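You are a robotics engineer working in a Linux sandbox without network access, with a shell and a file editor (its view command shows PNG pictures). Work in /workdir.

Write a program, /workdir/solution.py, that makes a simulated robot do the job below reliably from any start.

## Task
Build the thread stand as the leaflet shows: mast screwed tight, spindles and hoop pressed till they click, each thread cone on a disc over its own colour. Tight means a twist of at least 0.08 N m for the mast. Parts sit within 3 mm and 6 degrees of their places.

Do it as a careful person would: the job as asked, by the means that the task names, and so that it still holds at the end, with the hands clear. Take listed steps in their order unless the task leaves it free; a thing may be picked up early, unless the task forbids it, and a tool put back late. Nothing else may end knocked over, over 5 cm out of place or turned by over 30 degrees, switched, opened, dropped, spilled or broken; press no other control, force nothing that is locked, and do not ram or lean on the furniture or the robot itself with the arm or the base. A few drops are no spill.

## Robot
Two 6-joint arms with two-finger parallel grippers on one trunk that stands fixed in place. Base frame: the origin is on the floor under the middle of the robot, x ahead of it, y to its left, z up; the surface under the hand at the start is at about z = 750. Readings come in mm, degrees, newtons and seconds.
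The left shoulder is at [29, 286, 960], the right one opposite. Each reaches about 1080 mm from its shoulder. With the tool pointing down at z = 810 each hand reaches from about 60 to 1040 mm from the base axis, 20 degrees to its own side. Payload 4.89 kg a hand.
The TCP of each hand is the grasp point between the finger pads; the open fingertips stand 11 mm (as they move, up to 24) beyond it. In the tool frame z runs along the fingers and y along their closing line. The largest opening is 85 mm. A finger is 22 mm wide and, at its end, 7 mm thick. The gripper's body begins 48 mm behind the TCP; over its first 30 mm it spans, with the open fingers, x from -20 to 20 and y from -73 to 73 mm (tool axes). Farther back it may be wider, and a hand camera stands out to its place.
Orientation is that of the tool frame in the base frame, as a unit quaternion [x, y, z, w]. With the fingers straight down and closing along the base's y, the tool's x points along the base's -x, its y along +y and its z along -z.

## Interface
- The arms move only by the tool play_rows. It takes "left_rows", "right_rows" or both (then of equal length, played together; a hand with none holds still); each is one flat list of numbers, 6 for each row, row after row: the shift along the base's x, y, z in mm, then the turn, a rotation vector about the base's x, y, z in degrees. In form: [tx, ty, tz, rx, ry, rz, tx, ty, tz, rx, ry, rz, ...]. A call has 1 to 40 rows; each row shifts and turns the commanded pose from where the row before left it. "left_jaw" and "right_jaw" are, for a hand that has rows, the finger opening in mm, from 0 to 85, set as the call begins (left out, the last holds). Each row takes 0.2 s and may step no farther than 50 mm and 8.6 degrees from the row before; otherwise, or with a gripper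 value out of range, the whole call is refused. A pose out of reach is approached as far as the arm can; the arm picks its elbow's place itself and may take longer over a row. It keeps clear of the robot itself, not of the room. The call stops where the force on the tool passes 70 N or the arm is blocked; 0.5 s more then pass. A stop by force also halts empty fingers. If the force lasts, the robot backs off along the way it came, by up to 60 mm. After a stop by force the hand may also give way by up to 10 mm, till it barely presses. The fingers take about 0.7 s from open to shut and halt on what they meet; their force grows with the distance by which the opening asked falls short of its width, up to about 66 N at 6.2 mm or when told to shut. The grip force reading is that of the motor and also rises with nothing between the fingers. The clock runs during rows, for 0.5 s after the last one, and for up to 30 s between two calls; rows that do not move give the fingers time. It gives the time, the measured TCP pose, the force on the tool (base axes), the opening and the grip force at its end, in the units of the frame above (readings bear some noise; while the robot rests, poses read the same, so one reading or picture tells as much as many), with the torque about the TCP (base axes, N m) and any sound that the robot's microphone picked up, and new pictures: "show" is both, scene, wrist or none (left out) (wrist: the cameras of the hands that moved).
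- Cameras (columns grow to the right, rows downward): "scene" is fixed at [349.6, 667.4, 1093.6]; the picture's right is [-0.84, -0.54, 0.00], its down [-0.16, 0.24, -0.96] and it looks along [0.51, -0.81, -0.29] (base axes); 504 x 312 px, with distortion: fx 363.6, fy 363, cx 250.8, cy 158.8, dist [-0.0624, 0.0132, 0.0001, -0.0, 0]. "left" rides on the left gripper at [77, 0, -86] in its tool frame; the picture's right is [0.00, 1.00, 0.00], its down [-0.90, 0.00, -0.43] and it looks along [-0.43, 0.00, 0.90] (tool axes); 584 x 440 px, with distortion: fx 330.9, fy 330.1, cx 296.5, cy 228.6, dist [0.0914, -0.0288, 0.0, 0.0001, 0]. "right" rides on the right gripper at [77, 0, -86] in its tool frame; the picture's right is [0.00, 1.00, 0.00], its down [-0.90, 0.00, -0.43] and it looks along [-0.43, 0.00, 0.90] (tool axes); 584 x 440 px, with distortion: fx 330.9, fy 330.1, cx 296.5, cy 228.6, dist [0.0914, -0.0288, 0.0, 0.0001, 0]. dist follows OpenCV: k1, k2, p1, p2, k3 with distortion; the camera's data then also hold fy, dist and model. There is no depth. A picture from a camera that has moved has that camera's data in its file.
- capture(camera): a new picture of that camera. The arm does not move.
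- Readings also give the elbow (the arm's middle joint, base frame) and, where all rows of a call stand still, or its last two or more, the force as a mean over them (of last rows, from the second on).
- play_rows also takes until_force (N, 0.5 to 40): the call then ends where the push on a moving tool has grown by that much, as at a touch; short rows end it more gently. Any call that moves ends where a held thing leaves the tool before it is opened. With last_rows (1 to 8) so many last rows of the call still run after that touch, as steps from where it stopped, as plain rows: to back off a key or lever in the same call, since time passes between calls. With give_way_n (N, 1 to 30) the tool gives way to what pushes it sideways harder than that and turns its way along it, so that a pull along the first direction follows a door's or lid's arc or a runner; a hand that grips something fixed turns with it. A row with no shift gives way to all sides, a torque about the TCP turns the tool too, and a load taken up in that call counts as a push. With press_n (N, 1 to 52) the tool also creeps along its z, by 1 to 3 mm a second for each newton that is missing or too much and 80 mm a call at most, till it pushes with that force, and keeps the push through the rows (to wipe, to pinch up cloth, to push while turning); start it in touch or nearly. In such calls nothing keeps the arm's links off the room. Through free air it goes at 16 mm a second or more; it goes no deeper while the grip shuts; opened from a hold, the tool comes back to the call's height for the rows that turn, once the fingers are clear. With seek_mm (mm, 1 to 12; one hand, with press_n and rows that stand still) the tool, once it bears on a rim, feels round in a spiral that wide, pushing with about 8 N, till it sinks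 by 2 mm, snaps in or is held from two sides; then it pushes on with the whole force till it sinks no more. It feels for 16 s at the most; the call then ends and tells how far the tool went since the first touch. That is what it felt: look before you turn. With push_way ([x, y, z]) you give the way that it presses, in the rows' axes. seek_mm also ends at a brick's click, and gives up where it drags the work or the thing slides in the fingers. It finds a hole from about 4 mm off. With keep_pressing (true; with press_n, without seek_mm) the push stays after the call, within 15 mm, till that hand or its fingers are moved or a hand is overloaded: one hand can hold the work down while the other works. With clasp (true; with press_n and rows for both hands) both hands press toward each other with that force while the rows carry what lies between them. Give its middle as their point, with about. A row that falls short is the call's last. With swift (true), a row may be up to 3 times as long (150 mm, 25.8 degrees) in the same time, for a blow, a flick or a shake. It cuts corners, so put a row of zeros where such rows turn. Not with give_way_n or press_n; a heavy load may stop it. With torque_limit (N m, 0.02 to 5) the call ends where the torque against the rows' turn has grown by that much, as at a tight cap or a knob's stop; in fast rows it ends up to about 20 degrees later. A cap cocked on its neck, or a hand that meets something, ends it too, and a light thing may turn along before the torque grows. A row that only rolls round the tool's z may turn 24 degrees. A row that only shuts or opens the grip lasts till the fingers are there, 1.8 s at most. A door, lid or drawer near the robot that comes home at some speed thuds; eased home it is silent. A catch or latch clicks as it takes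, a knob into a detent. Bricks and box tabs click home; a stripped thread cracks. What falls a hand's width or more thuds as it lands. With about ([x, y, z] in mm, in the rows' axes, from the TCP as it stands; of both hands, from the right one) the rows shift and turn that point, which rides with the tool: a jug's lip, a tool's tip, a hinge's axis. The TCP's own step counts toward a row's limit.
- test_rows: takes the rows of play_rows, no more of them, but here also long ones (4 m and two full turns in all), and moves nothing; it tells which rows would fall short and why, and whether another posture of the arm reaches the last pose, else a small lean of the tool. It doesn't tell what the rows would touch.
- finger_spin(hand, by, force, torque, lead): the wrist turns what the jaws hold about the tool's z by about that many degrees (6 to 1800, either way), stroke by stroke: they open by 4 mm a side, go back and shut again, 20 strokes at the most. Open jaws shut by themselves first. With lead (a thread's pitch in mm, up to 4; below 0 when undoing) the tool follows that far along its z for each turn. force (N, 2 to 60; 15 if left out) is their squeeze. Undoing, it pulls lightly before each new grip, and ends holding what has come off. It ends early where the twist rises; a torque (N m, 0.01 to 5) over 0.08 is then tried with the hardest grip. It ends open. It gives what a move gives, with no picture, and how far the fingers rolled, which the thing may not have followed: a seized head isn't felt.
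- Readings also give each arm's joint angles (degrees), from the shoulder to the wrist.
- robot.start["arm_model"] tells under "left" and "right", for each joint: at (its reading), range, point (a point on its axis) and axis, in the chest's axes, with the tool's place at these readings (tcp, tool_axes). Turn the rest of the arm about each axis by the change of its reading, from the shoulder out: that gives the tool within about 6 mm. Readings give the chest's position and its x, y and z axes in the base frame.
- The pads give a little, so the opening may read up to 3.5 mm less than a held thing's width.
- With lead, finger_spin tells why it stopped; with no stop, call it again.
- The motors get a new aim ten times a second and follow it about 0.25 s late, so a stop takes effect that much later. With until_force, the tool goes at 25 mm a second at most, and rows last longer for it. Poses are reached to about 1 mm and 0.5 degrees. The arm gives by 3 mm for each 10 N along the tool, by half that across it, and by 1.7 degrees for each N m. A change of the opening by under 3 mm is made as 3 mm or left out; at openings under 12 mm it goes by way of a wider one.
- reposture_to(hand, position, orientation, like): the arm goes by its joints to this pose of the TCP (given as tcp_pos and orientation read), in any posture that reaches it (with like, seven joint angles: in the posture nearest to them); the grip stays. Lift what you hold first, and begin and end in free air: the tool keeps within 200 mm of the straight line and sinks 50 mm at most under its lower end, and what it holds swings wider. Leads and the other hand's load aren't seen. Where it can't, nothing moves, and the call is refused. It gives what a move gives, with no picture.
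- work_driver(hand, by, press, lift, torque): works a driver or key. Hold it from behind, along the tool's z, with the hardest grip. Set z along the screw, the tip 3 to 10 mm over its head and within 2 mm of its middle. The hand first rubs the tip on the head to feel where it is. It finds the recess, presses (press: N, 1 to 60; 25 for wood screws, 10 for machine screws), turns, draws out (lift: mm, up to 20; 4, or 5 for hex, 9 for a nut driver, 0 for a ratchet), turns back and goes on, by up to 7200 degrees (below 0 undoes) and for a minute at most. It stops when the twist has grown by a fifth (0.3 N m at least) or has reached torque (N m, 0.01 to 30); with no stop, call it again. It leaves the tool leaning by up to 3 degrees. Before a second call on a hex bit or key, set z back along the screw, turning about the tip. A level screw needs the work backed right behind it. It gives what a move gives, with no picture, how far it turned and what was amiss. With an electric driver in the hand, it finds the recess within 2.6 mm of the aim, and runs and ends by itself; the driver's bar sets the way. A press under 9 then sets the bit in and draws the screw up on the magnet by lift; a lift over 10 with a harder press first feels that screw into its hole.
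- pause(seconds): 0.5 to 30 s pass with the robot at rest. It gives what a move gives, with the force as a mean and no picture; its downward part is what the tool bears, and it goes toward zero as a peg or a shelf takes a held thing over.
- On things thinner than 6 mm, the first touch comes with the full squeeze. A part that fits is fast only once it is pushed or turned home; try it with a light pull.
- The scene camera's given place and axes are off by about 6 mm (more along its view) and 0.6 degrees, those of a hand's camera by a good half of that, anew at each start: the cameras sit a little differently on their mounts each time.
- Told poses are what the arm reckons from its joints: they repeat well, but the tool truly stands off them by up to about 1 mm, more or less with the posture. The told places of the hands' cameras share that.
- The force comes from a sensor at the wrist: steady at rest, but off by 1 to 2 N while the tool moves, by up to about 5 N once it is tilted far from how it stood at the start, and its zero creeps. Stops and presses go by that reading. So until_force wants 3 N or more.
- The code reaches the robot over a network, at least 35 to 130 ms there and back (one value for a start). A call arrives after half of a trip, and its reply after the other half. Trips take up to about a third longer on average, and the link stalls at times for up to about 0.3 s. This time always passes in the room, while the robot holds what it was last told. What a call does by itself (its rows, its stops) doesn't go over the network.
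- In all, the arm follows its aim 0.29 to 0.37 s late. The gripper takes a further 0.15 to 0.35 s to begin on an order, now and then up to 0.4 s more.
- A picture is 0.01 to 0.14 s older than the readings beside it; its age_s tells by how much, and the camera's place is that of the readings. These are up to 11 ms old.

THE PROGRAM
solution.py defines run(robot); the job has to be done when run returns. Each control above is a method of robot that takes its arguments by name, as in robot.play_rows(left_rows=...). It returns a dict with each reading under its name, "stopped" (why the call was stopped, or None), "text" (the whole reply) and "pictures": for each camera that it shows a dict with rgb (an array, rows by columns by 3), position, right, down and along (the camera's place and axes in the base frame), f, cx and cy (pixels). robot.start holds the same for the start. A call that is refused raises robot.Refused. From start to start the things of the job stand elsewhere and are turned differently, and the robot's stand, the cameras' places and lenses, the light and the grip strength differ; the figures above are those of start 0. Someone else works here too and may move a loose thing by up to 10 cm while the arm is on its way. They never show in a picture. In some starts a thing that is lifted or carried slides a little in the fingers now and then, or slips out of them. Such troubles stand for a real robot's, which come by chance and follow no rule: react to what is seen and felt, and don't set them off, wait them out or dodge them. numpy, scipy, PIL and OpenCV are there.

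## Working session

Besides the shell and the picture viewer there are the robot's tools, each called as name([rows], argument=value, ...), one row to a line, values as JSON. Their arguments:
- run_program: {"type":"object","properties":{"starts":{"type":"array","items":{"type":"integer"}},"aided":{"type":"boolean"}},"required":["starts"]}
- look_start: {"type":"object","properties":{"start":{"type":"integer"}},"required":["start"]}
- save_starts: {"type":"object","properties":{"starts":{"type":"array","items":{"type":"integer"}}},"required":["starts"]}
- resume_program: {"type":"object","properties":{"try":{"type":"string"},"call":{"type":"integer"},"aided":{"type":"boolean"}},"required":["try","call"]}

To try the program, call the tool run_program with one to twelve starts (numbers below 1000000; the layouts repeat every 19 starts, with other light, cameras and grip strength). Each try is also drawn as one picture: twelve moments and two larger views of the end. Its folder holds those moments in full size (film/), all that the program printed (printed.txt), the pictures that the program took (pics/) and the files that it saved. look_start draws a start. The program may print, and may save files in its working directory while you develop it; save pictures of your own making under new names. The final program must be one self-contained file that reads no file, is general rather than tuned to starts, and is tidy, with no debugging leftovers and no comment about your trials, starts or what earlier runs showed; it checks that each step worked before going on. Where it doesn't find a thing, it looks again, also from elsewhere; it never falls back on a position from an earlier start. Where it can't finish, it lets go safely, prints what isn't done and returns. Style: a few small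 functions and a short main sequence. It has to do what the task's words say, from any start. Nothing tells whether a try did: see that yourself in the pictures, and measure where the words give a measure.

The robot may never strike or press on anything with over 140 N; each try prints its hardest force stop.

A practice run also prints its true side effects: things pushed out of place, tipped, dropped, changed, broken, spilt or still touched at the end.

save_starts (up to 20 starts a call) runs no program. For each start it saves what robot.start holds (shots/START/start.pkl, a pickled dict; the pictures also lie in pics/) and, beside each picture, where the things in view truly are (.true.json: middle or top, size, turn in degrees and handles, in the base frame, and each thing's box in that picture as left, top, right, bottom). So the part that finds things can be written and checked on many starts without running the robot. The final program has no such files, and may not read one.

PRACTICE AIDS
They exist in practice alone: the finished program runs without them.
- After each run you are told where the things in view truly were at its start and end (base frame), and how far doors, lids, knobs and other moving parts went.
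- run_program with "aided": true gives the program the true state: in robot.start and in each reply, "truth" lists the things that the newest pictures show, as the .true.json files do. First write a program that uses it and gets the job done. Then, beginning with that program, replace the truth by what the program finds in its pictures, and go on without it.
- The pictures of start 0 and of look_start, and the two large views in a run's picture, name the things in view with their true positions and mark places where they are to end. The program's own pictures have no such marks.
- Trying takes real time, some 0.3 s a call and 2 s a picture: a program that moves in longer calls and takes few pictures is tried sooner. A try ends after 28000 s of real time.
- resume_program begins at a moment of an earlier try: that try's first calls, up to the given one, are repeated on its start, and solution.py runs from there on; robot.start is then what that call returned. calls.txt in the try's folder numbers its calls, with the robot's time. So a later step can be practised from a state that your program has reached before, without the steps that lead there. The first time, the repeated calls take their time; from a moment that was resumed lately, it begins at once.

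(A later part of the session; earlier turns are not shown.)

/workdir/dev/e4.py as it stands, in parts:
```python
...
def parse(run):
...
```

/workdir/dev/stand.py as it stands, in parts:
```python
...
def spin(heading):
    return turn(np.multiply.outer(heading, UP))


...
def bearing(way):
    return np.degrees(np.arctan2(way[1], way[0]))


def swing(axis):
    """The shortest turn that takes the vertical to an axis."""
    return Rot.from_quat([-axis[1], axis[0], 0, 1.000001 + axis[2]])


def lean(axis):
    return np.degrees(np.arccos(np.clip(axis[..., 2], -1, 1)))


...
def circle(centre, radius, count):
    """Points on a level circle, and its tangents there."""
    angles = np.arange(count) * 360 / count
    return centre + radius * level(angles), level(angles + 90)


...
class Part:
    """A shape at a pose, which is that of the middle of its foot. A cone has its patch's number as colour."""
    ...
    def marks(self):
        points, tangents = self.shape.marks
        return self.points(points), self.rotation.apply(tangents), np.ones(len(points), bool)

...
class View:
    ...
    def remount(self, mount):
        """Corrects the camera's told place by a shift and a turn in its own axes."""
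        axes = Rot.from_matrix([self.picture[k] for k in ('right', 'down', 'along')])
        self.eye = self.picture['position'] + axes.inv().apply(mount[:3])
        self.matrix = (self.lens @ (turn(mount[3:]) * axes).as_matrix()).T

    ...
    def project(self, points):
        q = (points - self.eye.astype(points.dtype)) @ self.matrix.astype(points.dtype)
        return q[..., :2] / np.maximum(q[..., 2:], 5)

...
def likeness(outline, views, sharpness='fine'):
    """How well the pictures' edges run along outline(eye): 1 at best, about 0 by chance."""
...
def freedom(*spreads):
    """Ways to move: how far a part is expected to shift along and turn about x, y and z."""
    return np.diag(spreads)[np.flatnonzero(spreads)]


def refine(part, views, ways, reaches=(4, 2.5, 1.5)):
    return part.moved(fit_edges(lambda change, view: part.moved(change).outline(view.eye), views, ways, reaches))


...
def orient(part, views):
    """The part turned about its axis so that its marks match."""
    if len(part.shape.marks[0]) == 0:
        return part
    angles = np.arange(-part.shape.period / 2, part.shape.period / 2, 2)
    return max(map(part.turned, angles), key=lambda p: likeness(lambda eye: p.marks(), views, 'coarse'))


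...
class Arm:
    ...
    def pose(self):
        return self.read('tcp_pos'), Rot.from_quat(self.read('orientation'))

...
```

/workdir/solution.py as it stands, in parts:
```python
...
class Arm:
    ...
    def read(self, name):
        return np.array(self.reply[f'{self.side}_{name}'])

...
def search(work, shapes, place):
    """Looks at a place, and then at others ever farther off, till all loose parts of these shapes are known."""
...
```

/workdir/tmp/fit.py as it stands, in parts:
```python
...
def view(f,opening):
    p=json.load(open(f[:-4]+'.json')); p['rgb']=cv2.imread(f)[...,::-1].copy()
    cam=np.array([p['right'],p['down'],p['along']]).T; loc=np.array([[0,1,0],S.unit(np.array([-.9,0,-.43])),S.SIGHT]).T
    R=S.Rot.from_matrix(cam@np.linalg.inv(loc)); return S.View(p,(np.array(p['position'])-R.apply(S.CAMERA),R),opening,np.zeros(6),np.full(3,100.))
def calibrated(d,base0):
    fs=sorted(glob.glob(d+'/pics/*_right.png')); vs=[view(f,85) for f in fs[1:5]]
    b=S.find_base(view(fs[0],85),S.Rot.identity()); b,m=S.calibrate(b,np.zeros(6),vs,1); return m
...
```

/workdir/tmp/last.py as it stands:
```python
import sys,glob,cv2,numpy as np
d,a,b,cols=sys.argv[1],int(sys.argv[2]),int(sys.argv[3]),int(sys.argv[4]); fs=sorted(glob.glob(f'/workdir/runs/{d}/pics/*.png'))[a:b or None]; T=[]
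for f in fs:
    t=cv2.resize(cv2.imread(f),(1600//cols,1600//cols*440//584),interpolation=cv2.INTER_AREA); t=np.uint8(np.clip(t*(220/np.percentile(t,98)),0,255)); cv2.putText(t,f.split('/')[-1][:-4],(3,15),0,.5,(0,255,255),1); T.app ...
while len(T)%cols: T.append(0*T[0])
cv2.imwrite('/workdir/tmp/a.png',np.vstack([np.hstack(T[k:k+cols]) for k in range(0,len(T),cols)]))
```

```bash
cd /workdir && cat > tmp/fit2.py <<'EOF'
import sys; sys.path.insert(0,'/workdir/tmp')
from fit import *
truth={2001:(705,57,-87),2013:(698,66,-87),2000:(725,-41,-4),2006:(732,19,-87)}; T=[]
for s,(x,y,t) in truth.items():
    d=glob.glob(f'/workdir/runs/04[01]_start{s}')[0]; f=sorted(glob.glob(d+'/pics/*.png'))[-1]; v=view(f,24); m=calibrated(d,None); v.remount(m)
    best=None
    for dz in (20,24,28):
        h=S.orient(S.Part(S.HOOP,v.pose[0]-(dz-12)*S.UP-12*S.UP),[v]); h=S.refine(h,[v],S.freedom(3,3,3,3,3,4),(6,4,2.5,1.5)); k=S.likeness(h.outline,[v])
        if best is None or k>best[0]: best=k,h
    k,h=best; print(s,f[-9:],m,h.foot,'lean %.1f'%S.lean(h.axis),'off %.1f'%((S.bearing(h.rotation.apply([1,0,0]))-t+60)%120-60),'(%.2f)'%k)
    im=cv2.resize(np.uint8(np.clip(v.image[...,::-1]*1.3,0,255)),None,fx=2,fy=2)
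    g=S.Part(S.HOOP,h.foot,S.swing(h.axis)*S.spin(t))
    for p in v.project(g.marks()[0]): cv2.circle(im,tuple(int(a) for a in 2*p+.5),1,(0,0,255),-1)
    T.append(im[150:790,230:950])
cv2.imwrite('/workdir/tmp/a.png',cv2.resize(np.vstack([np.hstack(T[:2]),np.hstack(T[2:])]),None,fx=.8,fy=.8))
EOF
dev/py tmp/fit2.py
```

```text
2001 right.png [ 3.2  1.4  0.7  0.4  0.1 -0. ] [704.7  57.7 982.2] lean 0.8 off 1.5 (0.49)
2013 right.png [ 1.2  0.5 -2.2  0.  -0.2  0. ] [698.5  64.1 983.7] lean 1.1 off 1.7 (0.44)
2000 right.png [-0.4 -0.3 -3.1  0.2 -0.   0.2] [723.6 -41.4 983.3] lean 0.6 off -0.1 (0.41)
2006 right.png [-3.8 -3.6 -1.9 -0.3  0.3 -0.1] [730.1  15.5 985.5] lean 2.3 off 0.0 (0.37)
```

View /workdir/tmp/a.png

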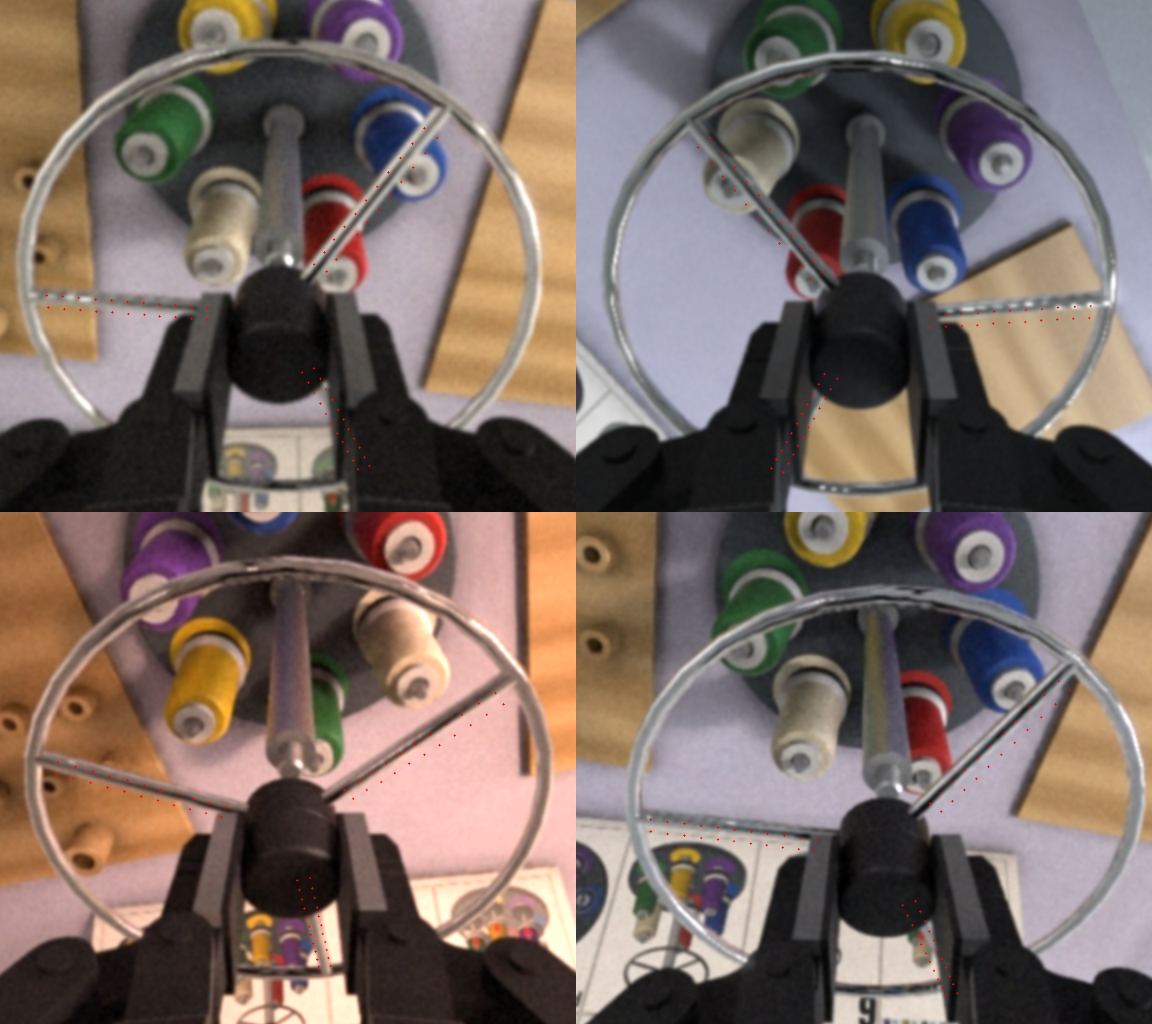

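```bash
cd /workdir && cmp solution.py old/solution_v2.py && python3 - <<'EOF'
import ast,re,collections
src=open('/workdir/solution.py').read(); t=ast.parse(src)
uses=collections.Counter([n.id for n in ast.walk(t) if isinstance(n,ast.Name) and isinstance(n.ctx,ast.Load)]+[n.attr for n in ast.walk(t) if isinstance(n,ast.Attribute) and isinstance(n.ctx,ast.Load)])
defs=[n.name for n in ast.walk(t) if isinstance(n,(ast.FunctionDef,ast.ClassDef))]+[n.id for n in ast.walk(t) if isinstance(n,ast.Name) and isinstance(n.ctx,ast.Store)]+[n.attr for n in ast.walk(t) if isinstance(n,ast.Attribute) and isinstance(n.ctx,ast.Store)]
print('unused:',sorted({d for d in defs if not uses[d]}))
print('longest functions:',sorted(((n.end_lineno-n.lineno+1,n.name) for n in ast.walk(t) if isinstance(n,ast.FunctionDef)),reverse=True)[:5])
print('suspect:',[l.strip()[:80] for l in src.split('\n') if re.search(r'\bopen\(|truth|pickle|imwrite|debug|TODO|trial|aided|sys\.',l)])
print([l.strip()[:90] for l in src.split('\n') if 'print(' in l or (l.strip().startswith('#') and '-----' not in l)])
EOF
grep -h -i -E 'force on the tool|70 N|passed' runs/03[6-9]*/log.txt | cut -c1-110 | head -12
```

```text
unused: ['_', '__init__', 'coarse', 'run']
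longest functions: [(32, 'travel'), (23, 'put_on'), (21, '__init__'), (20, 'take'), (20, 'outline')]
suspect: []
["print(f'Trouble: {trouble}.')", "print(f'Trouble: {trouble}.')", 'print(f\'Not mounted: {", ".join(seat.shape.name for seat in left)}.\' if left else \'The sta', "print('Nothing is mounted: the base could not be made ready.')"]
  #86 t221 r play until_force=5 rows=7 [725.5 -29.6 925.1] h1 l0 F [ 0.2  0.7 -2.1] Mz -0.02 w 16.0 43.7 ["sto
  #88 t227 r play until_force=9 rows=7 [727.3 -28.2 924.5] h-119 l0 F [ 1.4  1.0 -3.5] Mz 0.0 w 16.0 43.9 ["st
  #110 t419 r play until_force=5 rows=8 [787.5 -47.0 863.8] h26 l0 F [0.8 0.7 0.9] Mz 0.0 w 8.0 43.9 ["stopped
  #120 t438 r play until_force=5 rows=14 [786.7 -46.2 896.6] h4 l0 F [0.2 0.8 1.4] Mz 0.02 w 0.0 35.2 ["stoppe
  #136 t474 r play until_force=5 rows=8 [771.9  15.4 863.4] h0 l0 F [0.6 0.6 0.7] Mz 0.02 w 8.0 44.0 ["stopped
  #146 t493 r play until_force=5 rows=14 [771.2  15.2 895.9] h4 l0 F [-0.2  0.9  2.0] Mz 0.0 w 0.0 34.9 ["stop
  #162 t528 r play until_force=5 rows=8 [710.1  31.6 866.9] h-32 l1 F [0.0 0.5 1.5] Mz 0.02 w 8.0 44.4 ["stopp
  #171 t548 r play until_force=5 rows=14 [710.6  31.1 900.3] h-26 l0 F [-0.7  0.7  0.9] Mz 0.0 w 0.0 35.1 ["st
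  #187 t586 r play until_force=5 rows=8 [664.2 -11.9 861.4] h-64 l0 F [1.1 1.2 0.6] Mz 0.03 w 8.0 43.8 ["stopp
  #197 t607 r play until_force=5 rows=14 [663.5 -12.3 896.4] h4 l0 F [0.3 0.6 1.9] Mz 0.01 w 0.0 33.7 ["stoppe
  #213 t642 r play until_force=5 rows=8 [680.4 -74.0 863.4] h1 l0 F [0.7 0.6 1.3] Mz 0.01 w 8.0 44.1 ["stopped
  #223 t661 r play until_force=5 rows=14 [679.6 -74.3 896.5] h5 l1 F [0.1 0.2 1.4] Mz 0.0 w 0.0 34.0 ["stopped
```

run_program(starts=[3101,3203,3305,3407,3509,3611,3713,3815,3917,4019,4121,4223])

```text
start 3101: the program ran to its end; ended at 1226 s after 459 calls; force stops 0; side effects: none; picture: runs/043_start3101/film.png
truly, at the start (base frame, mm): thread stand base middle [753.0, 63.0, 768.0], turned 170.0 degrees; cone disc middle [605.0, 411.0, 760.0], turned -95.0 degrees; purple thread cone middle [827.0, 300.0, 792.0], turned -90.0 degrees; cone disc middle [600.0, 300.0, 763.0], turned -90.0 degrees; yellow thread cone middle [760.0, 381.0, 792.0], turned -160.0 degrees; cone disc middle [600.0, 232.0, 763.0], turned -90.0 degrees; green thread cone middle [827.0, 232.0, 792.0], turned -90.0 degrees; cone disc middle [672.0, 368.0, 763.0], turned -90.0 degrees; cream thread cone middle [755.0, 232.0, 792.0], turned -90.0 degrees; cone disc middle [672.0, 300.0, 763.0], turned -90.0 degrees; red thread cone middle [827.0, 368.0, 792.0], turned -90.0 degrees; cone disc middle [668.0, 219.0, 763.0], turned 13.0 degrees; blue thread cone middle [766.0, 297.0, 792.0], turned 24.0 degrees; spindle middle [715.0, -100.0, 813.0], turned -90.0 degrees; spindle middle [715.0, -150.0, 813.0], turned -90.0 degrees; spindle middle [715.0, -200.0, 813.0], turned -90.0 degrees
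truly, at the end (base frame, mm): thread stand base middle [702.0, 60.0, 768.0], turned 171.0 degrees; cone disc middle [678.0, 120.0, 786.0], turned 154.0 degrees; purple thread cone middle [743.0, 110.0, 825.0], turned 139.0 degrees; cone disc middle [639.0, 70.0, 786.0], turned -97.0 degrees; yellow thread cone middle [678.0, 119.0, 826.0], turned 62.0 degrees; cone disc middle [662.0, 11.0, 786.0], turned 3.0 degrees; green thread cone middle [638.0, 70.0, 826.0], turned -108.0 degrees; cone disc middle [742.0, 110.0, 786.0], turned 96.0 degrees; cream thread cone middle [661.0, 9.0, 825.0], turned -118.0 degrees; cone disc middle [764.0, 50.0, 786.0], turned -81.0 degrees; red thread cone middle [725.0, 0.0, 826.0], turned 81.0 degrees; cone disc middle [725.0, 1.0, 786.0], turned 113.0 degrees; blue thread cone middle [764.0, 50.0, 825.0], turned -14.0 degrees; spindle middle [678.0, 120.0, 817.0], turned -159.0 degrees; spindle middle [638.0, 70.0, 817.0], turned -99.0 degrees; spindle middle [662.0, 10.0, 817.0], turned -79.0 degrees
Trouble: the hand met something on its way to the disc.
The stand is built.

start 3203: the program ran to its end; ended at 1234 s after 464 calls; force stops 0; side effects: none; picture: runs/043_start3203/film.png
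truly, at the start (base frame, mm): thread stand base middle [770.0, 20.0, 768.0], turned -88.0 degrees; cone disc middle [600.0, 332.0, 763.0], turned -90.0 degrees; purple thread cone middle [827.0, 264.0, 792.0], turned -90.0 degrees; cone disc middle [600.0, 264.0, 763.0], turned -90.0 degrees; yellow thread cone middle [755.0, 332.0, 792.0], turned -90.0 degrees; cone disc middle [601.0, 196.0, 763.0], turned -90.0 degrees; green thread cone middle [825.0, 186.0, 792.0], turned 7.0 degrees; cone disc middle [669.0, 350.0, 763.0], turned 96.0 degrees; cream thread cone middle [756.0, 196.0, 792.0], turned -90.0 degrees; cone disc middle [672.0, 264.0, 763.0], turned -90.0 degrees; red thread cone middle [827.0, 332.0, 792.0], turned -90.0 degrees; cone disc middle [698.0, 201.0, 763.0], turned 169.0 degrees; blue thread cone middle [738.0, 266.0, 792.0], turned 136.0 degrees; spindle middle [731.0, -147.0, 813.0], turned -91.0 degrees; spindle middle [730.0, -197.0, 813.0], turned -91.0 degrees; spindle middle [729.0, -247.0, 813.0], turned -91.0 degrees
truly, at the end (base frame, mm): thread stand base middle [733.0, 19.0, 768.0], turned -86.0 degrees; cone disc middle [729.0, 83.0, 786.0], turned 120.0 degrees; purple thread cone middle [675.0, 48.0, 826.0], turned -126.0 degrees; cone disc middle [675.0, 48.0, 786.0], turned -160.0 degrees; yellow thread cone middle [679.0, -16.0, 825.0], turned -143.0 degrees; cone disc middle [680.0, -16.0, 786.0], turned -15.0 degrees; green thread cone middle [737.0, -45.0, 825.0], turned 101.0 degrees; cone disc middle [786.0, 55.0, 786.0], turned -112.0 degrees; cream thread cone middle [790.0, -9.0, 825.0], turned -86.0 degrees; cone disc middle [790.0, -10.0, 786.0], turned -56.0 degrees; red thread cone middle [787.0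, 55.0, 826.0], turned 4.0 degrees; cone disc middle [737.0, -46.0, 786.0], turned -128.0 degrees; blue thread cone middle [727.0, 82.0, 826.0], turned 109.0 degrees; spindle middle [680.0, -17.0, 817.0], turned -107.0 degrees; spindle middle [786.0, 54.0, 817.0], turned -146.0 degrees; spindle middle [790.0, -10.0, 817.0], turned -27.0 degrees
Trouble: the cone slipped out of the fingers.
The stand is built.

start 3305: the program ran to its end; ended at 1345 s after 535 calls; force stops 2, the hardest at 70 N; side effects: none; picture: runs/043_start3305/film.png
truly, at the start (base frame, mm): thread stand base middle [818.0, 71.0, 768.0], turned -92.0 degrees; cone disc middle [628.0, 404.0, 762.0], turned 127.0 degrees; purple thread cone middle [877.0, 300.0, 792.0], turned -90.0 degrees; cone disc middle [650.0, 300.0, 763.0], turned -90.0 degrees; yellow thread cone middle [805.0, 368.0, 792.0], turned -90.0 degrees; cone disc middle [650.0, 232.0, 763.0], turned -90.0 degrees; green thread cone middle [908.0, 213.0, 792.0], turned 0.0 degrees; cone disc middle [711.0, 394.0, 763.0], turned 65.0 degrees; cream thread cone middle [805.0, 232.0, 792.0], turned -90.0 degrees; cone disc middle [722.0, 300.0, 763.0], turned -90.0 degrees; red thread cone middle [894.0, 389.0, 792.0], turned -138.0 degrees; cone disc middle [722.0, 232.0, 763.0], turned -90.0 degrees; blue thread cone middle [783.0, 300.0, 792.0], turned -24.0 degrees; spindle middle [793.0, -102.0, 813.0], turned -91.0 degrees; spindle middle [792.0, -152.0, 813.0], turned -91.0 degrees; spindle middle [791.0, -202.0, 813.0], turned -91.0 degrees
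truly, at the end (base frame, mm): thread stand base middle [695.0, 66.0, 768.0], turned -87.0 degrees; cone disc middle [693.0, 130.0, 786.0], turned -33.0 degrees; purple thread cone middle [637.0, 95.0, 825.0], turned -116.0 degrees; cone disc middle [638.0, 95.0, 786.0], turned -118.0 degrees; yellow thread cone middle [641.0, 32.0, 825.0], turned -15.0 degrees; cone disc middle [642.0, 31.0, 786.0], turned -15.0 degrees; green thread cone middle [700.0, 2.0, 826.0], turned 93.0 degrees; cone disc middle [749.0, 100.0, 786.0], turned -159.0 degrees; cream thread cone middle [752.0, 37.0, 826.0], turned -86.0 degrees; cone disc middle [752.0, 37.0, 786.0], turned -56.0 degrees; red thread cone middle [749.0, 102.0, 826.0], turned 6.0 degrees; cone disc middle [699.0, 1.0, 786.0], turned -44.0 degrees; blue thread cone middle [692.0, 130.0, 826.0], turned -70.0 degrees; spindle middle [692.0, 130.0, 817.0], turned -179.0 degrees; spindle middle [638.0, 95.0, 817.0], turned -19.0 degrees; spindle middle [642.0, 31.0, 817.0], turned 171.0 degrees
The stand is built.

start 3407: the program ran to its end; ended at 1181 s after 450 calls; force stops 2, the hardest at 70 N; side effects: none; picture: runs/043_start3407/film.png
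truly, at the start (base frame, mm): thread stand base middle [827.0, 61.0, 768.0], turned -86.0 degrees; cone disc middle [650.0, 368.0, 763.0], turned -90.0 degrees; purple thread cone middle [877.0, 300.0, 792.0], turned -90.0 degrees; cone disc middle [650.0, 300.0, 763.0], turned -90.0 degrees; yellow thread cone middle [788.0, 365.0, 792.0], turned -116.0 degrees; cone disc middle [650.0, 232.0, 763.0], turned -90.0 degrees; green thread cone middle [877.0, 232.0, 792.0], turned -90.0 degrees; cone disc middle [722.0, 368.0, 763.0], turned -90.0 degrees; cream thread cone middle [805.0, 232.0, 792.0], turned -90.0 degrees; cone disc middle [722.0, 300.0, 763.0], turned -90.0 degrees; red thread cone middle [877.0, 368.0, 792.0], turned -90.0 degrees; cone disc middle [722.0, 232.0, 763.0], turned -90.0 degrees; blue thread cone middle [800.0, 288.0, 792.0], turned -96.0 degrees; spindle middle [764.0, -101.0, 813.0], turned -89.0 degrees; spindle middle [765.0, -151.0, 813.0], turned -89.0 degrees; spindle middle [766.0, -201.0, 813.0], turned -89.0 degrees
truly, at the end (base frame, mm): thread stand base middle [706.0, 55.0, 768.0], turned -87.0 degrees; cone disc middle [701.0, 119.0, 786.0], turned 93.0 degrees; purple thread cone middle [648.0, 83.0, 825.0], turned -127.0 degrees; cone disc middle [649.0, 84.0, 786.0], turned -148.0 degrees; yellow thread cone middle [652.0, 20.0, 825.0], turned -173.0 degrees; cone disc middle [652.0, 19.0, 786.0], turned -99.0 degrees; green thread cone middle [710.0, -9.0, 825.0], turned -27.0 degrees; cone disc middle [759.0, 90.0, 786.0], turned 85.0 degrees; cream thread cone middle [763.0, 26.0, 825.0], turned -37.0 degrees; cone disc middle [762.0, 27.0, 786.0], turned 140.0 degrees; red thread cone middle [758.0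, 90.0, 826.0], turned -176.0 degrees; cone disc middle [709.0, -9.0, 786.0], turned -44.0 degrees; blue thread cone middle [702.0, 119.0, 825.0], turned -63.0 degrees; spindle middle [702.0, 119.0, 817.0], turned -86.0 degrees; spindle middle [648.0, 84.0, 817.0], turned -126.0 degrees; spindle middle [759.0, 90.0, 817.0], turned 114.0 degrees
The stand is built.

start 3509: the program ran to its end; ended at 1331 s after 492 calls; force stops 0; side effects: none; picture: runs/043_start3509/film.png
truly, at the start (base frame, mm): thread stand base middle [835.0, -102.0, 768.0], turned -91.0 degrees; cone disc middle [644.0, 207.0, 763.0], turned -173.0 degrees; purple thread cone middle [877.0, 150.0, 792.0], turned -90.0 degrees; cone disc middle [650.0, 150.0, 763.0], turned -90.0 degrees; yellow thread cone middle [782.0, 275.0, 789.0], turned -109.0 degrees; cone disc middle [650.0, 82.0, 763.0], turned -90.0 degrees; green thread cone middle [877.0, 82.0, 792.0], turned -90.0 degrees; cone disc middle [722.0, 218.0, 763.0], turned -90.0 degrees; cream thread cone middle [805.0, 82.0, 792.0], turned -90.0 degrees; cone disc middle [722.0, 150.0, 763.0], turned -90.0 degrees; red thread cone middle [877.0, 218.0, 792.0], turned -90.0 degrees; cone disc middle [722.0, 82.0, 763.0], turned -90.0 degrees; blue thread cone middle [805.0, 150.0, 792.0], turned -90.0 degrees; spindle middle [765.0, -250.0, 813.0], turned -90.0 degrees; spindle middle [765.0, -300.0, 813.0], turned -90.0 degrees; spindle middle [765.0, -350.0, 813.0], turned -90.0 degrees
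truly, at the end (base frame, mm): thread stand base middle [671.0, -95.0, 768.0], turned -93.0 degrees; cone disc middle [618.0, -60.0, 786.0], turned 154.0 degrees; purple thread cone middle [617.0, -60.0, 825.0], turned -143.0 degrees; cone disc middle [614.0, -123.0, 786.0], turned -115.0 degrees; yellow thread cone middle [615.0, -122.0, 826.0], turned 51.0 degrees; cone disc middle [667.0, -158.0, 786.0], turned -34.0 degrees; green thread cone middle [667.0, -158.0, 826.0], turned -33.0 degrees; cone disc middle [675.0, -31.0, 786.0], turned 176.0 degrees; cream thread cone middle [724.0, -130.0, 825.0], turned -143.0 degrees; cone disc middle [729.0, -66.0, 786.0], turned 40.0 degrees; red thread cone middle [728.0, -67.0, 825.0], turned 27.0 degrees; cone disc middle [724.0, -129.0, 786.0], turned -47.0 degrees; blue thread cone middle [675.0, -30.0, 826.0], turned -33.0 degrees; spindle middle [675.0, -31.0, 817.0], turned -3.0 degrees; spindle middle [728.0, -66.0, 817.0], turned -163.0 degrees; spindle middle [725.0, -130.0, 817.0], turned -83.0 degrees
Trouble: the disc is not where it was.
Trouble: the cone slipped out of the fingers.
The stand is built.

start 3611: the program ran to its end; ended at 1257 s after 481 calls; force stops 0; side effects: none; picture: runs/043_start3611/film.png
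truly, at the start (base frame, mm): thread stand base middle [718.0, 33.0, 768.0], turned -91.0 degrees; cone disc middle [547.0, 325.0, 763.0], turned -90.0 degrees; purple thread cone middle [756.0, 258.0, 792.0], turned 3.0 degrees; cone disc middle [546.0, 257.0, 763.0], turned -90.0 degrees; yellow thread cone middle [689.0, 343.0, 792.0], turned -72.0 degrees; cone disc middle [546.0, 189.0, 763.0], turned -90.0 degrees; green thread cone middle [773.0, 188.0, 792.0], turned -90.0 degrees; cone disc middle [619.0, 325.0, 763.0], turned -90.0 degrees; cream thread cone middle [701.0, 189.0, 792.0], turned -90.0 degrees; cone disc middle [618.0, 257.0, 763.0], turned -90.0 degrees; red thread cone middle [774.0, 324.0, 792.0], turned -90.0 degrees; cone disc middle [618.0, 189.0, 763.0], turned -90.0 degrees; blue thread cone middle [682.0, 277.0, 792.0], turned -113.0 degrees; spindle middle [661.0, -150.0, 813.0], turned -90.0 degrees; spindle middle [661.0, -200.0, 813.0], turned -90.0 degrees; spindle middle [661.0, -250.0, 813.0], turned -90.0 degrees
truly, at the end (base frame, mm): thread stand base middle [718.0, 33.0, 768.0], turned -91.0 degrees; cone disc middle [718.0, 97.0, 786.0], turned 104.0 degrees; purple thread cone middle [663.0, 66.0, 826.0], turned -28.0 degrees; cone disc middle [773.0, 64.0, 786.0], turned -45.0 degrees; yellow thread cone middle [661.0, 2.0, 826.0], turned -143.0 degrees; cone disc middle [772.0, 0.0, 786.0], turned 8.0 degrees; green thread cone middle [716.0, -30.0, 826.0], turned -12.0 degrees; cone disc middle [663.0, 66.0, 786.0], turned -133.0 degrees; cream thread cone middle [773.0, 1.0, 825.0], turned -91.0 degrees; cone disc middle [661.0, 2.0, 786.0], turned -110.0 degrees; red thread cone middle [772.0, 65.0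, 826.0], turned 159.0 degrees; cone disc middle [717.0, -31.0, 786.0], turned 40.0 degrees; blue thread cone middle [718.0, 98.0, 826.0], turned -54.0 degrees; spindle middle [663.0, 66.0, 817.0], turned -31.0 degrees; spindle middle [662.0, 2.0, 817.0], turned -61.0 degrees; spindle middle [717.0, -31.0, 817.0], turned -142.0 degrees
The stand is built.

start 3713: the program ran to its end; ended at 1379 s after 493 calls; force stops 0; side effects: none; picture: runs/043_start3713/film.png
truly, at the start (base frame, mm): thread stand base middle [647.0, -36.0, 768.0], turned -100.0 degrees; cone disc middle [550.0, 268.0, 763.0], turned -90.0 degrees; purple thread cone middle [796.0, 225.0, 792.0], turned -91.0 degrees; cone disc middle [550.0, 200.0, 763.0], turned -90.0 degrees; yellow thread cone middle [705.0, 268.0, 792.0], turned -90.0 degrees; cone disc middle [538.0, 138.0, 763.0], turned 171.0 degrees; green thread cone middle [808.0, 106.0, 792.0], turned -70.0 degrees; cone disc middle [613.0, 298.0, 763.0], turned 27.0 degrees; cream thread cone middle [705.0, 132.0, 792.0], turned -90.0 degrees; cone disc middle [622.0, 200.0, 763.0], turned -90.0 degrees; red thread cone middle [803.0, 296.0, 792.0], turned 135.0 degrees; cone disc middle [622.0, 132.0, 763.0], turned -90.0 degrees; blue thread cone middle [705.0, 200.0, 792.0], turned -90.0 degrees; spindle middle [665.0, -200.0, 813.0], turned -90.0 degrees; spindle middle [665.0, -250.0, 813.0], turned -90.0 degrees; spindle middle [665.0, -300.0, 813.0], turned -90.0 degrees
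truly, at the end (base frame, mm): thread stand base middle [647.0, -36.0, 768.0], turned -100.0 degrees; cone disc middle [550.0, 268.0, 763.0], turned -90.0 degrees; purple thread cone middle [796.0, 225.0, 792.0], turned -91.0 degrees; cone disc middle [550.0, 200.0, 763.0], turned -90.0 degrees; yellow thread cone middle [705.0, 268.0, 792.0], turned -90.0 degrees; cone disc middle [538.0, 138.0, 763.0], turned 171.0 degrees; green thread cone middle [808.0, 106.0, 792.0], turned -70.0 degrees; cone disc middle [613.0, 298.0, 763.0], turned 27.0 degrees; cream thread cone middle [705.0, 132.0, 792.0], turned -90.0 degrees; cone disc middle [622.0, 200.0, 763.0], turned -90.0 degrees; red thread cone middle [803.0, 296.0, 792.0], turned 135.0 degrees; cone disc middle [622.0, 132.0, 763.0], turned -90.0 degrees; blue thread cone middle [705.0, 200.0, 792.0], turned -90.0 degrees; spindle middle [658.0, 27.0, 817.0], turned 0.0 degrees; spindle middle [665.0, -250.0, 813.0], turned -90.0 degrees; spindle middle [665.0, -300.0, 813.0], turned -90.0 degrees
Trouble: the spindle slipped out of the fingers.
Trouble: the hand met something on its way to the spindle.
Trouble: the hand met something on its way to the spindle.
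Trouble: the hand met something on its way to the spindle.
Trouble: the hand met something on its way to the spindle.
Trouble: the hand met something on its way to the spindle.
Trouble: the hand met something on its way to the spindle.
Trouble: the hand met something on its way to the spindle.
Trouble: the hand met something on its way to the spindle.
Trouble: the hand met something on its way to the spindle.
Trouble: the hand met something on its way to the spindle.
Trouble: the hand met something on its way to the spindle.
Trouble: the hand met something on its way to the spindle.
Trouble: the hand met something on its way to the spindle.
Trouble: the hand met something on its way to the spindle.
Trouble: the hand met something on its way to the spindle.
Not mounted: spindle, spindle, spindle, spindle, spindle, disc, disc, disc, disc, disc, disc, cone, cone, cone, cone, cone, cone, hoop.

start 3815: the program ran to its end; ended at 1295 s after 503 calls; force stops 0; side effects: none; picture: runs/043_start3815/film.png
truly, at the start (base frame, mm): thread stand base middle [773.0, 76.0, 768.0], turned 1.0 degrees; cone disc middle [711.0, 364.0, 763.0], turned 103.0 degrees; purple thread cone middle [927.0, 301.0, 792.0], turned -91.0 degrees; cone disc middle [700.0, 306.0, 763.0], turned -91.0 degrees; yellow thread cone middle [857.0, 370.0, 792.0], turned -91.0 degrees; cone disc middle [699.0, 238.0, 763.0], turned -91.0 degrees; green thread cone middle [926.0, 233.0, 792.0], turned -91.0 degrees; cone disc middle [774.0, 372.0, 763.0], turned -91.0 degrees; cream thread cone middle [854.0, 234.0, 792.0], turned -91.0 degrees; cone disc middle [772.0, 304.0, 763.0], turned -91.0 degrees; red thread cone middle [929.0, 369.0, 792.0], turned -91.0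 degrees; cone disc middle [771.0, 236.0, 763.0], turned -91.0 degrees; blue thread cone middle [855.0, 302.0, 792.0], turned -91.0 degrees; spindle middle [815.0, -100.0, 813.0], turned -90.0 degrees; spindle middle [815.0, -150.0, 813.0], turned -90.0 degrees; spindle middle [815.0, -200.0, 813.0], turned -90.0 degrees
truly, at the end (base frame, mm): thread stand base middle [694.0, 72.0, 768.0], turned 4.0 degrees; cone disc middle [659.0, 126.0, 786.0], turned -9.0 degrees; purple thread cone middle [667.0, 14.0, 826.0], turned -27.0 degrees; cone disc middle [631.0, 68.0, 786.0], turned -133.0 degrees; yellow thread cone middle [731.0, 19.0, 825.0], turned -42.0 degrees; cone disc middle [666.0, 14.0, 786.0], turned -71.0 degrees; green thread cone middle [759.0, 76.0, 825.0], turned -58.0 degrees; cone disc middle [723.0, 130.0, 786.0], turned 45.0 degrees; cream thread cone middle [722.0, 129.0, 826.0], turned -88.0 degrees; cone disc middle [758.0, 76.0, 786.0], turned 174.0 degrees; red thread cone middle [659.0, 126.0, 826.0], turned -67.0 degrees; cone disc middle [731.0, 19.0, 786.0], turned -12.0 degrees; blue thread cone middle [630.0, 68.0, 826.0], turned -77.0 degrees; spindle middle [723.0, 130.0, 817.0], turned 133.0 degrees; spindle middle [758.0, 77.0, 817.0], turned 4.0 degrees; spindle middle [730.0, 19.0, 817.0], turned -17.0 degrees
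Trouble: the spindle slipped out of the fingers.
Trouble: the spindle is not on its seat.
Trouble: the disc slipped out of the fingers.
Trouble: the disc slipped out of the fingers.
The stand is built.

start 3917: the program ran to its end; ended at 1309 s after 495 calls; force stops 0; side effects: none; picture: runs/043_start3917/film.png
truly, at the start (base frame, mm): thread stand base middle [814.0, -95.0, 768.0], turned -92.0 degrees; cone disc middle [650.0, 218.0, 763.0], turned -90.0 degrees; purple thread cone middle [877.0, 150.0, 792.0], turned -90.0 degrees; cone disc middle [633.0, 153.0, 763.0], turned -110.0 degrees; yellow thread cone middle [800.0, 249.0, 792.0], turned -14.0 degrees; cone disc middle [650.0, 82.0, 763.0], turned -90.0 degrees; green thread cone middle [877.0, 82.0, 792.0], turned -90.0 degrees; cone disc middle [722.0, 218.0, 763.0], turned -90.0 degrees; cream thread cone middle [805.0, 82.0, 792.0], turned -90.0 degrees; cone disc middle [722.0, 150.0, 763.0], turned -90.0 degrees; red thread cone middle [877.0, 218.0, 792.0], turned -90.0 degrees; cone disc middle [740.0, 88.0, 763.0], turned 64.0 degrees; blue thread cone middle [818.0, 189.0, 792.0], turned -5.0 degrees; spindle middle [765.0, -250.0, 813.0], turned -90.0 degrees; spindle middle [765.0, -300.0, 813.0], turned -90.0 degrees; spindle middle [765.0, -350.0, 813.0], turned -90.0 degrees
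truly, at the end (base frame, mm): thread stand base middle [679.0, -90.0, 768.0], turned -94.0 degrees; cone disc middle [626.0, -54.0, 786.0], turned 164.0 degrees; purple thread cone middle [625.0, -53.0, 825.0], turned -124.0 degrees; cone disc middle [736.0, -61.0, 786.0], turned -172.0 degrees; yellow thread cone middle [622.0, -118.0, 826.0], turned -87.0 degrees; cone disc middle [676.0, -154.0, 786.0], turned 13.0 degrees; green thread cone middle [675.0, -154.0, 825.0], turned -14.0 degrees; cone disc middle [684.0, -26.0, 786.0], turned 97.0 degrees; cream thread cone middle [733.0, -126.0, 826.0], turned -65.0 degrees; cone disc middle [622.0, -118.0, 786.0], turned -107.0 degrees; red thread cone middle [736.0, -61.0, 826.0], turned 161.0 degrees; cone disc middle [733.0, -125.0, 786.0], turned 122.0 degrees; blue thread cone middle [684.0, -26.0, 826.0], turned -39.0 degrees; spindle middle [683.0, -26.0, 817.0], turned -3.0 degrees; spindle middle [737.0, -61.0, 817.0], turned -63.0 degrees; spindle middle [733.0, -125.0, 817.0], turned -176.0 degrees
Trouble: the cone slipped out of the fingers.
Trouble: the cone slipped out of the fingers.
The stand is built.

start 4019: the program ran to its end; ended at 1265 s after 489 calls; force stops 0; side effects: none; picture: runs/043_start4019/film.png
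truly, at the start (base frame, mm): thread stand base middle [878.0, 10.0, 768.0], turned -92.0 degrees; cone disc middle [686.0, 349.0, 763.0], turned 140.0 degrees; purple thread cone middle [927.0, 250.0, 792.0], turned -90.0 degrees; cone disc middle [700.0, 250.0, 763.0], turned -90.0 degrees; yellow thread cone middle [855.0, 318.0, 792.0], turned -90.0 degrees; cone disc middle [700.0, 182.0, 763.0], turned -90.0 degrees; green thread cone middle [927.0, 182.0, 792.0], turned -90.0 degrees; cone disc middle [772.0, 318.0, 763.0], turned -90.0 degrees; cream thread cone middle [855.0, 182.0, 792.0], turned -90.0 degrees; cone disc middle [772.0, 250.0, 763.0], turned -90.0 degrees; red thread cone middle [946.0, 342.0, 792.0], turned 5.0 degrees; cone disc middle [772.0, 182.0, 763.0], turned -90.0 degrees; blue thread cone middle [855.0, 250.0, 792.0], turned -90.0 degrees; spindle middle [798.0, -149.0, 813.0], turned -89.0 degrees; spindle middle [799.0, -199.0, 813.0], turned -89.0 degrees; spindle middle [800.0, -249.0, 813.0], turned -89.0 degrees
truly, at the end (base frame, mm): thread stand base middle [742.0, 4.0, 768.0], turned -87.0 degrees; cone disc middle [738.0, 69.0, 786.0], turned -32.0 degrees; purple thread cone middle [685.0, 34.0, 825.0], turned -116.0 degrees; cone disc middle [685.0, 34.0, 786.0], turned -118.0 degrees; yellow thread cone middle [688.0, -31.0, 826.0], turned -126.0 degrees; cone disc middle [688.0, -31.0, 786.0], turned -100.0 degrees; green thread cone middle [744.0, -59.0, 826.0], turned -7.0 degrees; cone disc middle [795.0, 39.0, 786.0], turned 63.0 degrees; cream thread cone middle [798.0, -24.0, 826.0], turned -96.0 degrees; cone disc middle [799.0, -24.0, 786.0], turned -99.0 degrees; red thread cone middle [795.0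, 40.0, 825.0], turned 148.0 degrees; cone disc middle [745.0, -60.0, 786.0], turned -41.0 degrees; blue thread cone middle [739.0, 69.0, 826.0], turned -124.0 degrees; spindle middle [738.0, 68.0, 817.0], turned -86.0 degrees; spindle middle [684.0, 33.0, 817.0], turned -126.0 degrees; spindle middle [688.0, -31.0, 817.0], turned -66.0 degrees
Trouble: the cone is not where it was.
Trouble: the cone slipped out of the fingers.
The stand is built.

start 4121: the program ran to its end; ended at 1185 s after 455 calls; force stops 0; side effects: none; picture: runs/043_start4121/film.png
truly, at the start (base frame, mm): thread stand base middle [772.0, -83.0, 768.0], turned -89.0 degrees; cone disc middle [602.0, 224.0, 763.0], turned -91.0 degrees; purple thread cone middle [827.0, 150.0, 792.0], turned -91.0 degrees; cone disc middle [601.0, 156.0, 763.0], turned -91.0 degrees; yellow thread cone middle [757.0, 220.0, 792.0], turned -91.0 degrees; cone disc middle [599.0, 88.0, 763.0], turned -91.0 degrees; green thread cone middle [826.0, 83.0, 792.0], turned -91.0 degrees; cone disc middle [683.0, 215.0, 763.0], turned 3.0 degrees; cream thread cone middle [754.0, 84.0, 792.0], turned -91.0 degrees; cone disc middle [672.0, 154.0, 763.0], turned -91.0 degrees; red thread cone middle [858.0, 217.0, 792.0], turned 52.0 degrees; cone disc middle [664.0, 78.0, 763.0], turned 44.0 degrees; blue thread cone middle [755.0, 152.0, 792.0], turned -91.0 degrees; spindle middle [712.0, -243.0, 813.0], turned -88.0 degrees; spindle middle [714.0, -293.0, 813.0], turned -88.0 degrees; spindle middle [717.0, -343.0, 813.0], turned -88.0 degrees
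truly, at the end (base frame, mm): thread stand base middle [687.0, -78.0, 768.0], turned -94.0 degrees; cone disc middle [691.0, -14.0, 786.0], turned 83.0 degrees; purple thread cone middle [634.0, -43.0, 825.0], turned -125.0 degrees; cone disc middle [744.0, -50.0, 786.0], turned 132.0 degrees; yellow thread cone middle [629.0, -107.0, 826.0], turned -166.0 degrees; cone disc middle [741.0, -114.0, 786.0], turned -43.0 degrees; green thread cone middle [684.0, -142.0, 826.0], turned -5.0 degrees; cone disc middle [634.0, -42.0, 786.0], turned -89.0 degrees; cream thread cone middle [741.0, -114.0, 825.0], turned -105.0 degrees; cone disc middle [630.0, -107.0, 786.0], turned -111.0 degrees; red thread cone middle [745.0, -50.0, 826.0], turned -41.0 degrees; cone disc middle [683.0, -142.0, 786.0], turned 126.0 degrees; blue thread cone middle [691.0, -14.0, 826.0], turned 175.0 degrees; spindle middle [691.0, -14.0, 817.0], turned -101.0 degrees; spindle middle [741.0, -114.0, 817.0], turned -71.0 degrees; spindle middle [634.0, -43.0, 817.0], turned -31.0 degrees
The stand is built.

start 4223: the program ran to its end; ended at 1265 s after 471 calls; force stops 0; side effects: none; picture: runs/043_start4223/film.png
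truly, at the start (base frame, mm): thread stand base middle [725.0, -41.0, 768.0], turned -4.0 degrees; cone disc middle [628.0, 311.0, 760.0], turned -24.0 degrees; purple thread cone middle [877.0, 200.0, 792.0], turned -90.0 degrees; cone disc middle [650.0, 200.0, 763.0], turned -90.0 degrees; yellow thread cone middle [788.0, 290.0, 792.0], turned 162.0 degrees; cone disc middle [650.0, 132.0, 763.0], turned -90.0 degrees; green thread cone middle [877.0, 132.0, 792.0], turned -90.0 degrees; cone disc middle [722.0, 268.0, 763.0], turned -90.0 degrees; cream thread cone middle [805.0, 132.0, 792.0], turned -90.0 degrees; cone disc middle [722.0, 200.0, 763.0], turned -90.0 degrees; red thread cone middle [877.0, 268.0, 792.0], turned -90.0 degrees; cone disc middle [722.0, 132.0, 763.0], turned -90.0 degrees; blue thread cone middle [805.0, 200.0, 792.0], turned -90.0 degrees; spindle middle [765.0, -200.0, 813.0], turned -90.0 degrees; spindle middle [765.0, -250.0, 813.0], turned -90.0 degrees; spindle middle [765.0, -300.0, 813.0], turned -90.0 degrees
truly, at the end (base frame, mm): thread stand base middle [719.0, -42.0, 768.0], turned -4.0 degrees; cone disc middle [690.0, 15.0, 786.0], turned -148.0 degrees; purple thread cone middle [684.0, -96.0, 825.0], turned -74.0 degrees; cone disc middle [656.0, -38.0, 786.0], turned -92.0 degrees; yellow thread cone middle [747.0, -99.0, 825.0], turned -111.0 degrees; cone disc middle [684.0, -95.0, 786.0], turned -78.0 degrees; green thread cone middle [783.0, -47.0, 826.0], turned -43.0 degrees; cone disc middle [755.0, 10.0, 786.0], turned 87.0 degrees; cream thread cone middle [755.0, 10.0, 826.0], turned -63.0 degrees; cone disc middle [783.0, -46.0, 786.0], turned 162.0 degrees; red thread cone middle [690.0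, 14.0, 826.0], turned 166.0 degrees; cone disc middle [748.0, -100.0, 786.0], turned -77.0 degrees; blue thread cone middle [655.0, -39.0, 826.0], turned -94.0 degrees; spindle middle [691.0, 15.0, 817.0], turned -53.0 degrees; spindle middle [656.0, -38.0, 817.0], turned -103.0 degrees; spindle middle [684.0, -95.0, 817.0], turned -164.0 degrees
Trouble: the cone slipped out of the fingers.
The stand is built.
```

```bash
cd /workdir && dev/keep 043 && ls runs/043_start3713/pics/*.png | wc -l && ls runs/043_start3713/pics | grep png | sed -n 28,75p | tr '\n' ' ' && dev/py tmp/last.py 043_start3713 33 57 6
```

```text
5.5G	/workdir/keep
209
072_right.png 074_right.png 077_right.png 079_right.png 081_right.png 084_right.png 086_right.png 089_right.png 093_right.png 096_right.png 117_right.png 119_right.png 123_right.png 126_right.png 135_right.png 138_right.png 142_right.png 147_right.png 149_right.png 152_right.png 154_right.png 156_right.png 158_right.png 161_right.png 163_right.png 165_right.png 167_right.png 169_right.png 175_right.png 177_right.png 179_right.png 181_right.png 184_right.png 186_right.png 188_right.png 190_right.png 192_right.png 194_right.png 196_right.png 202_right.png 204_right.png 206_right.png 208_right.png 211_right.png 213_right.png 215_right.png 217_right.png 219_right.png 
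```

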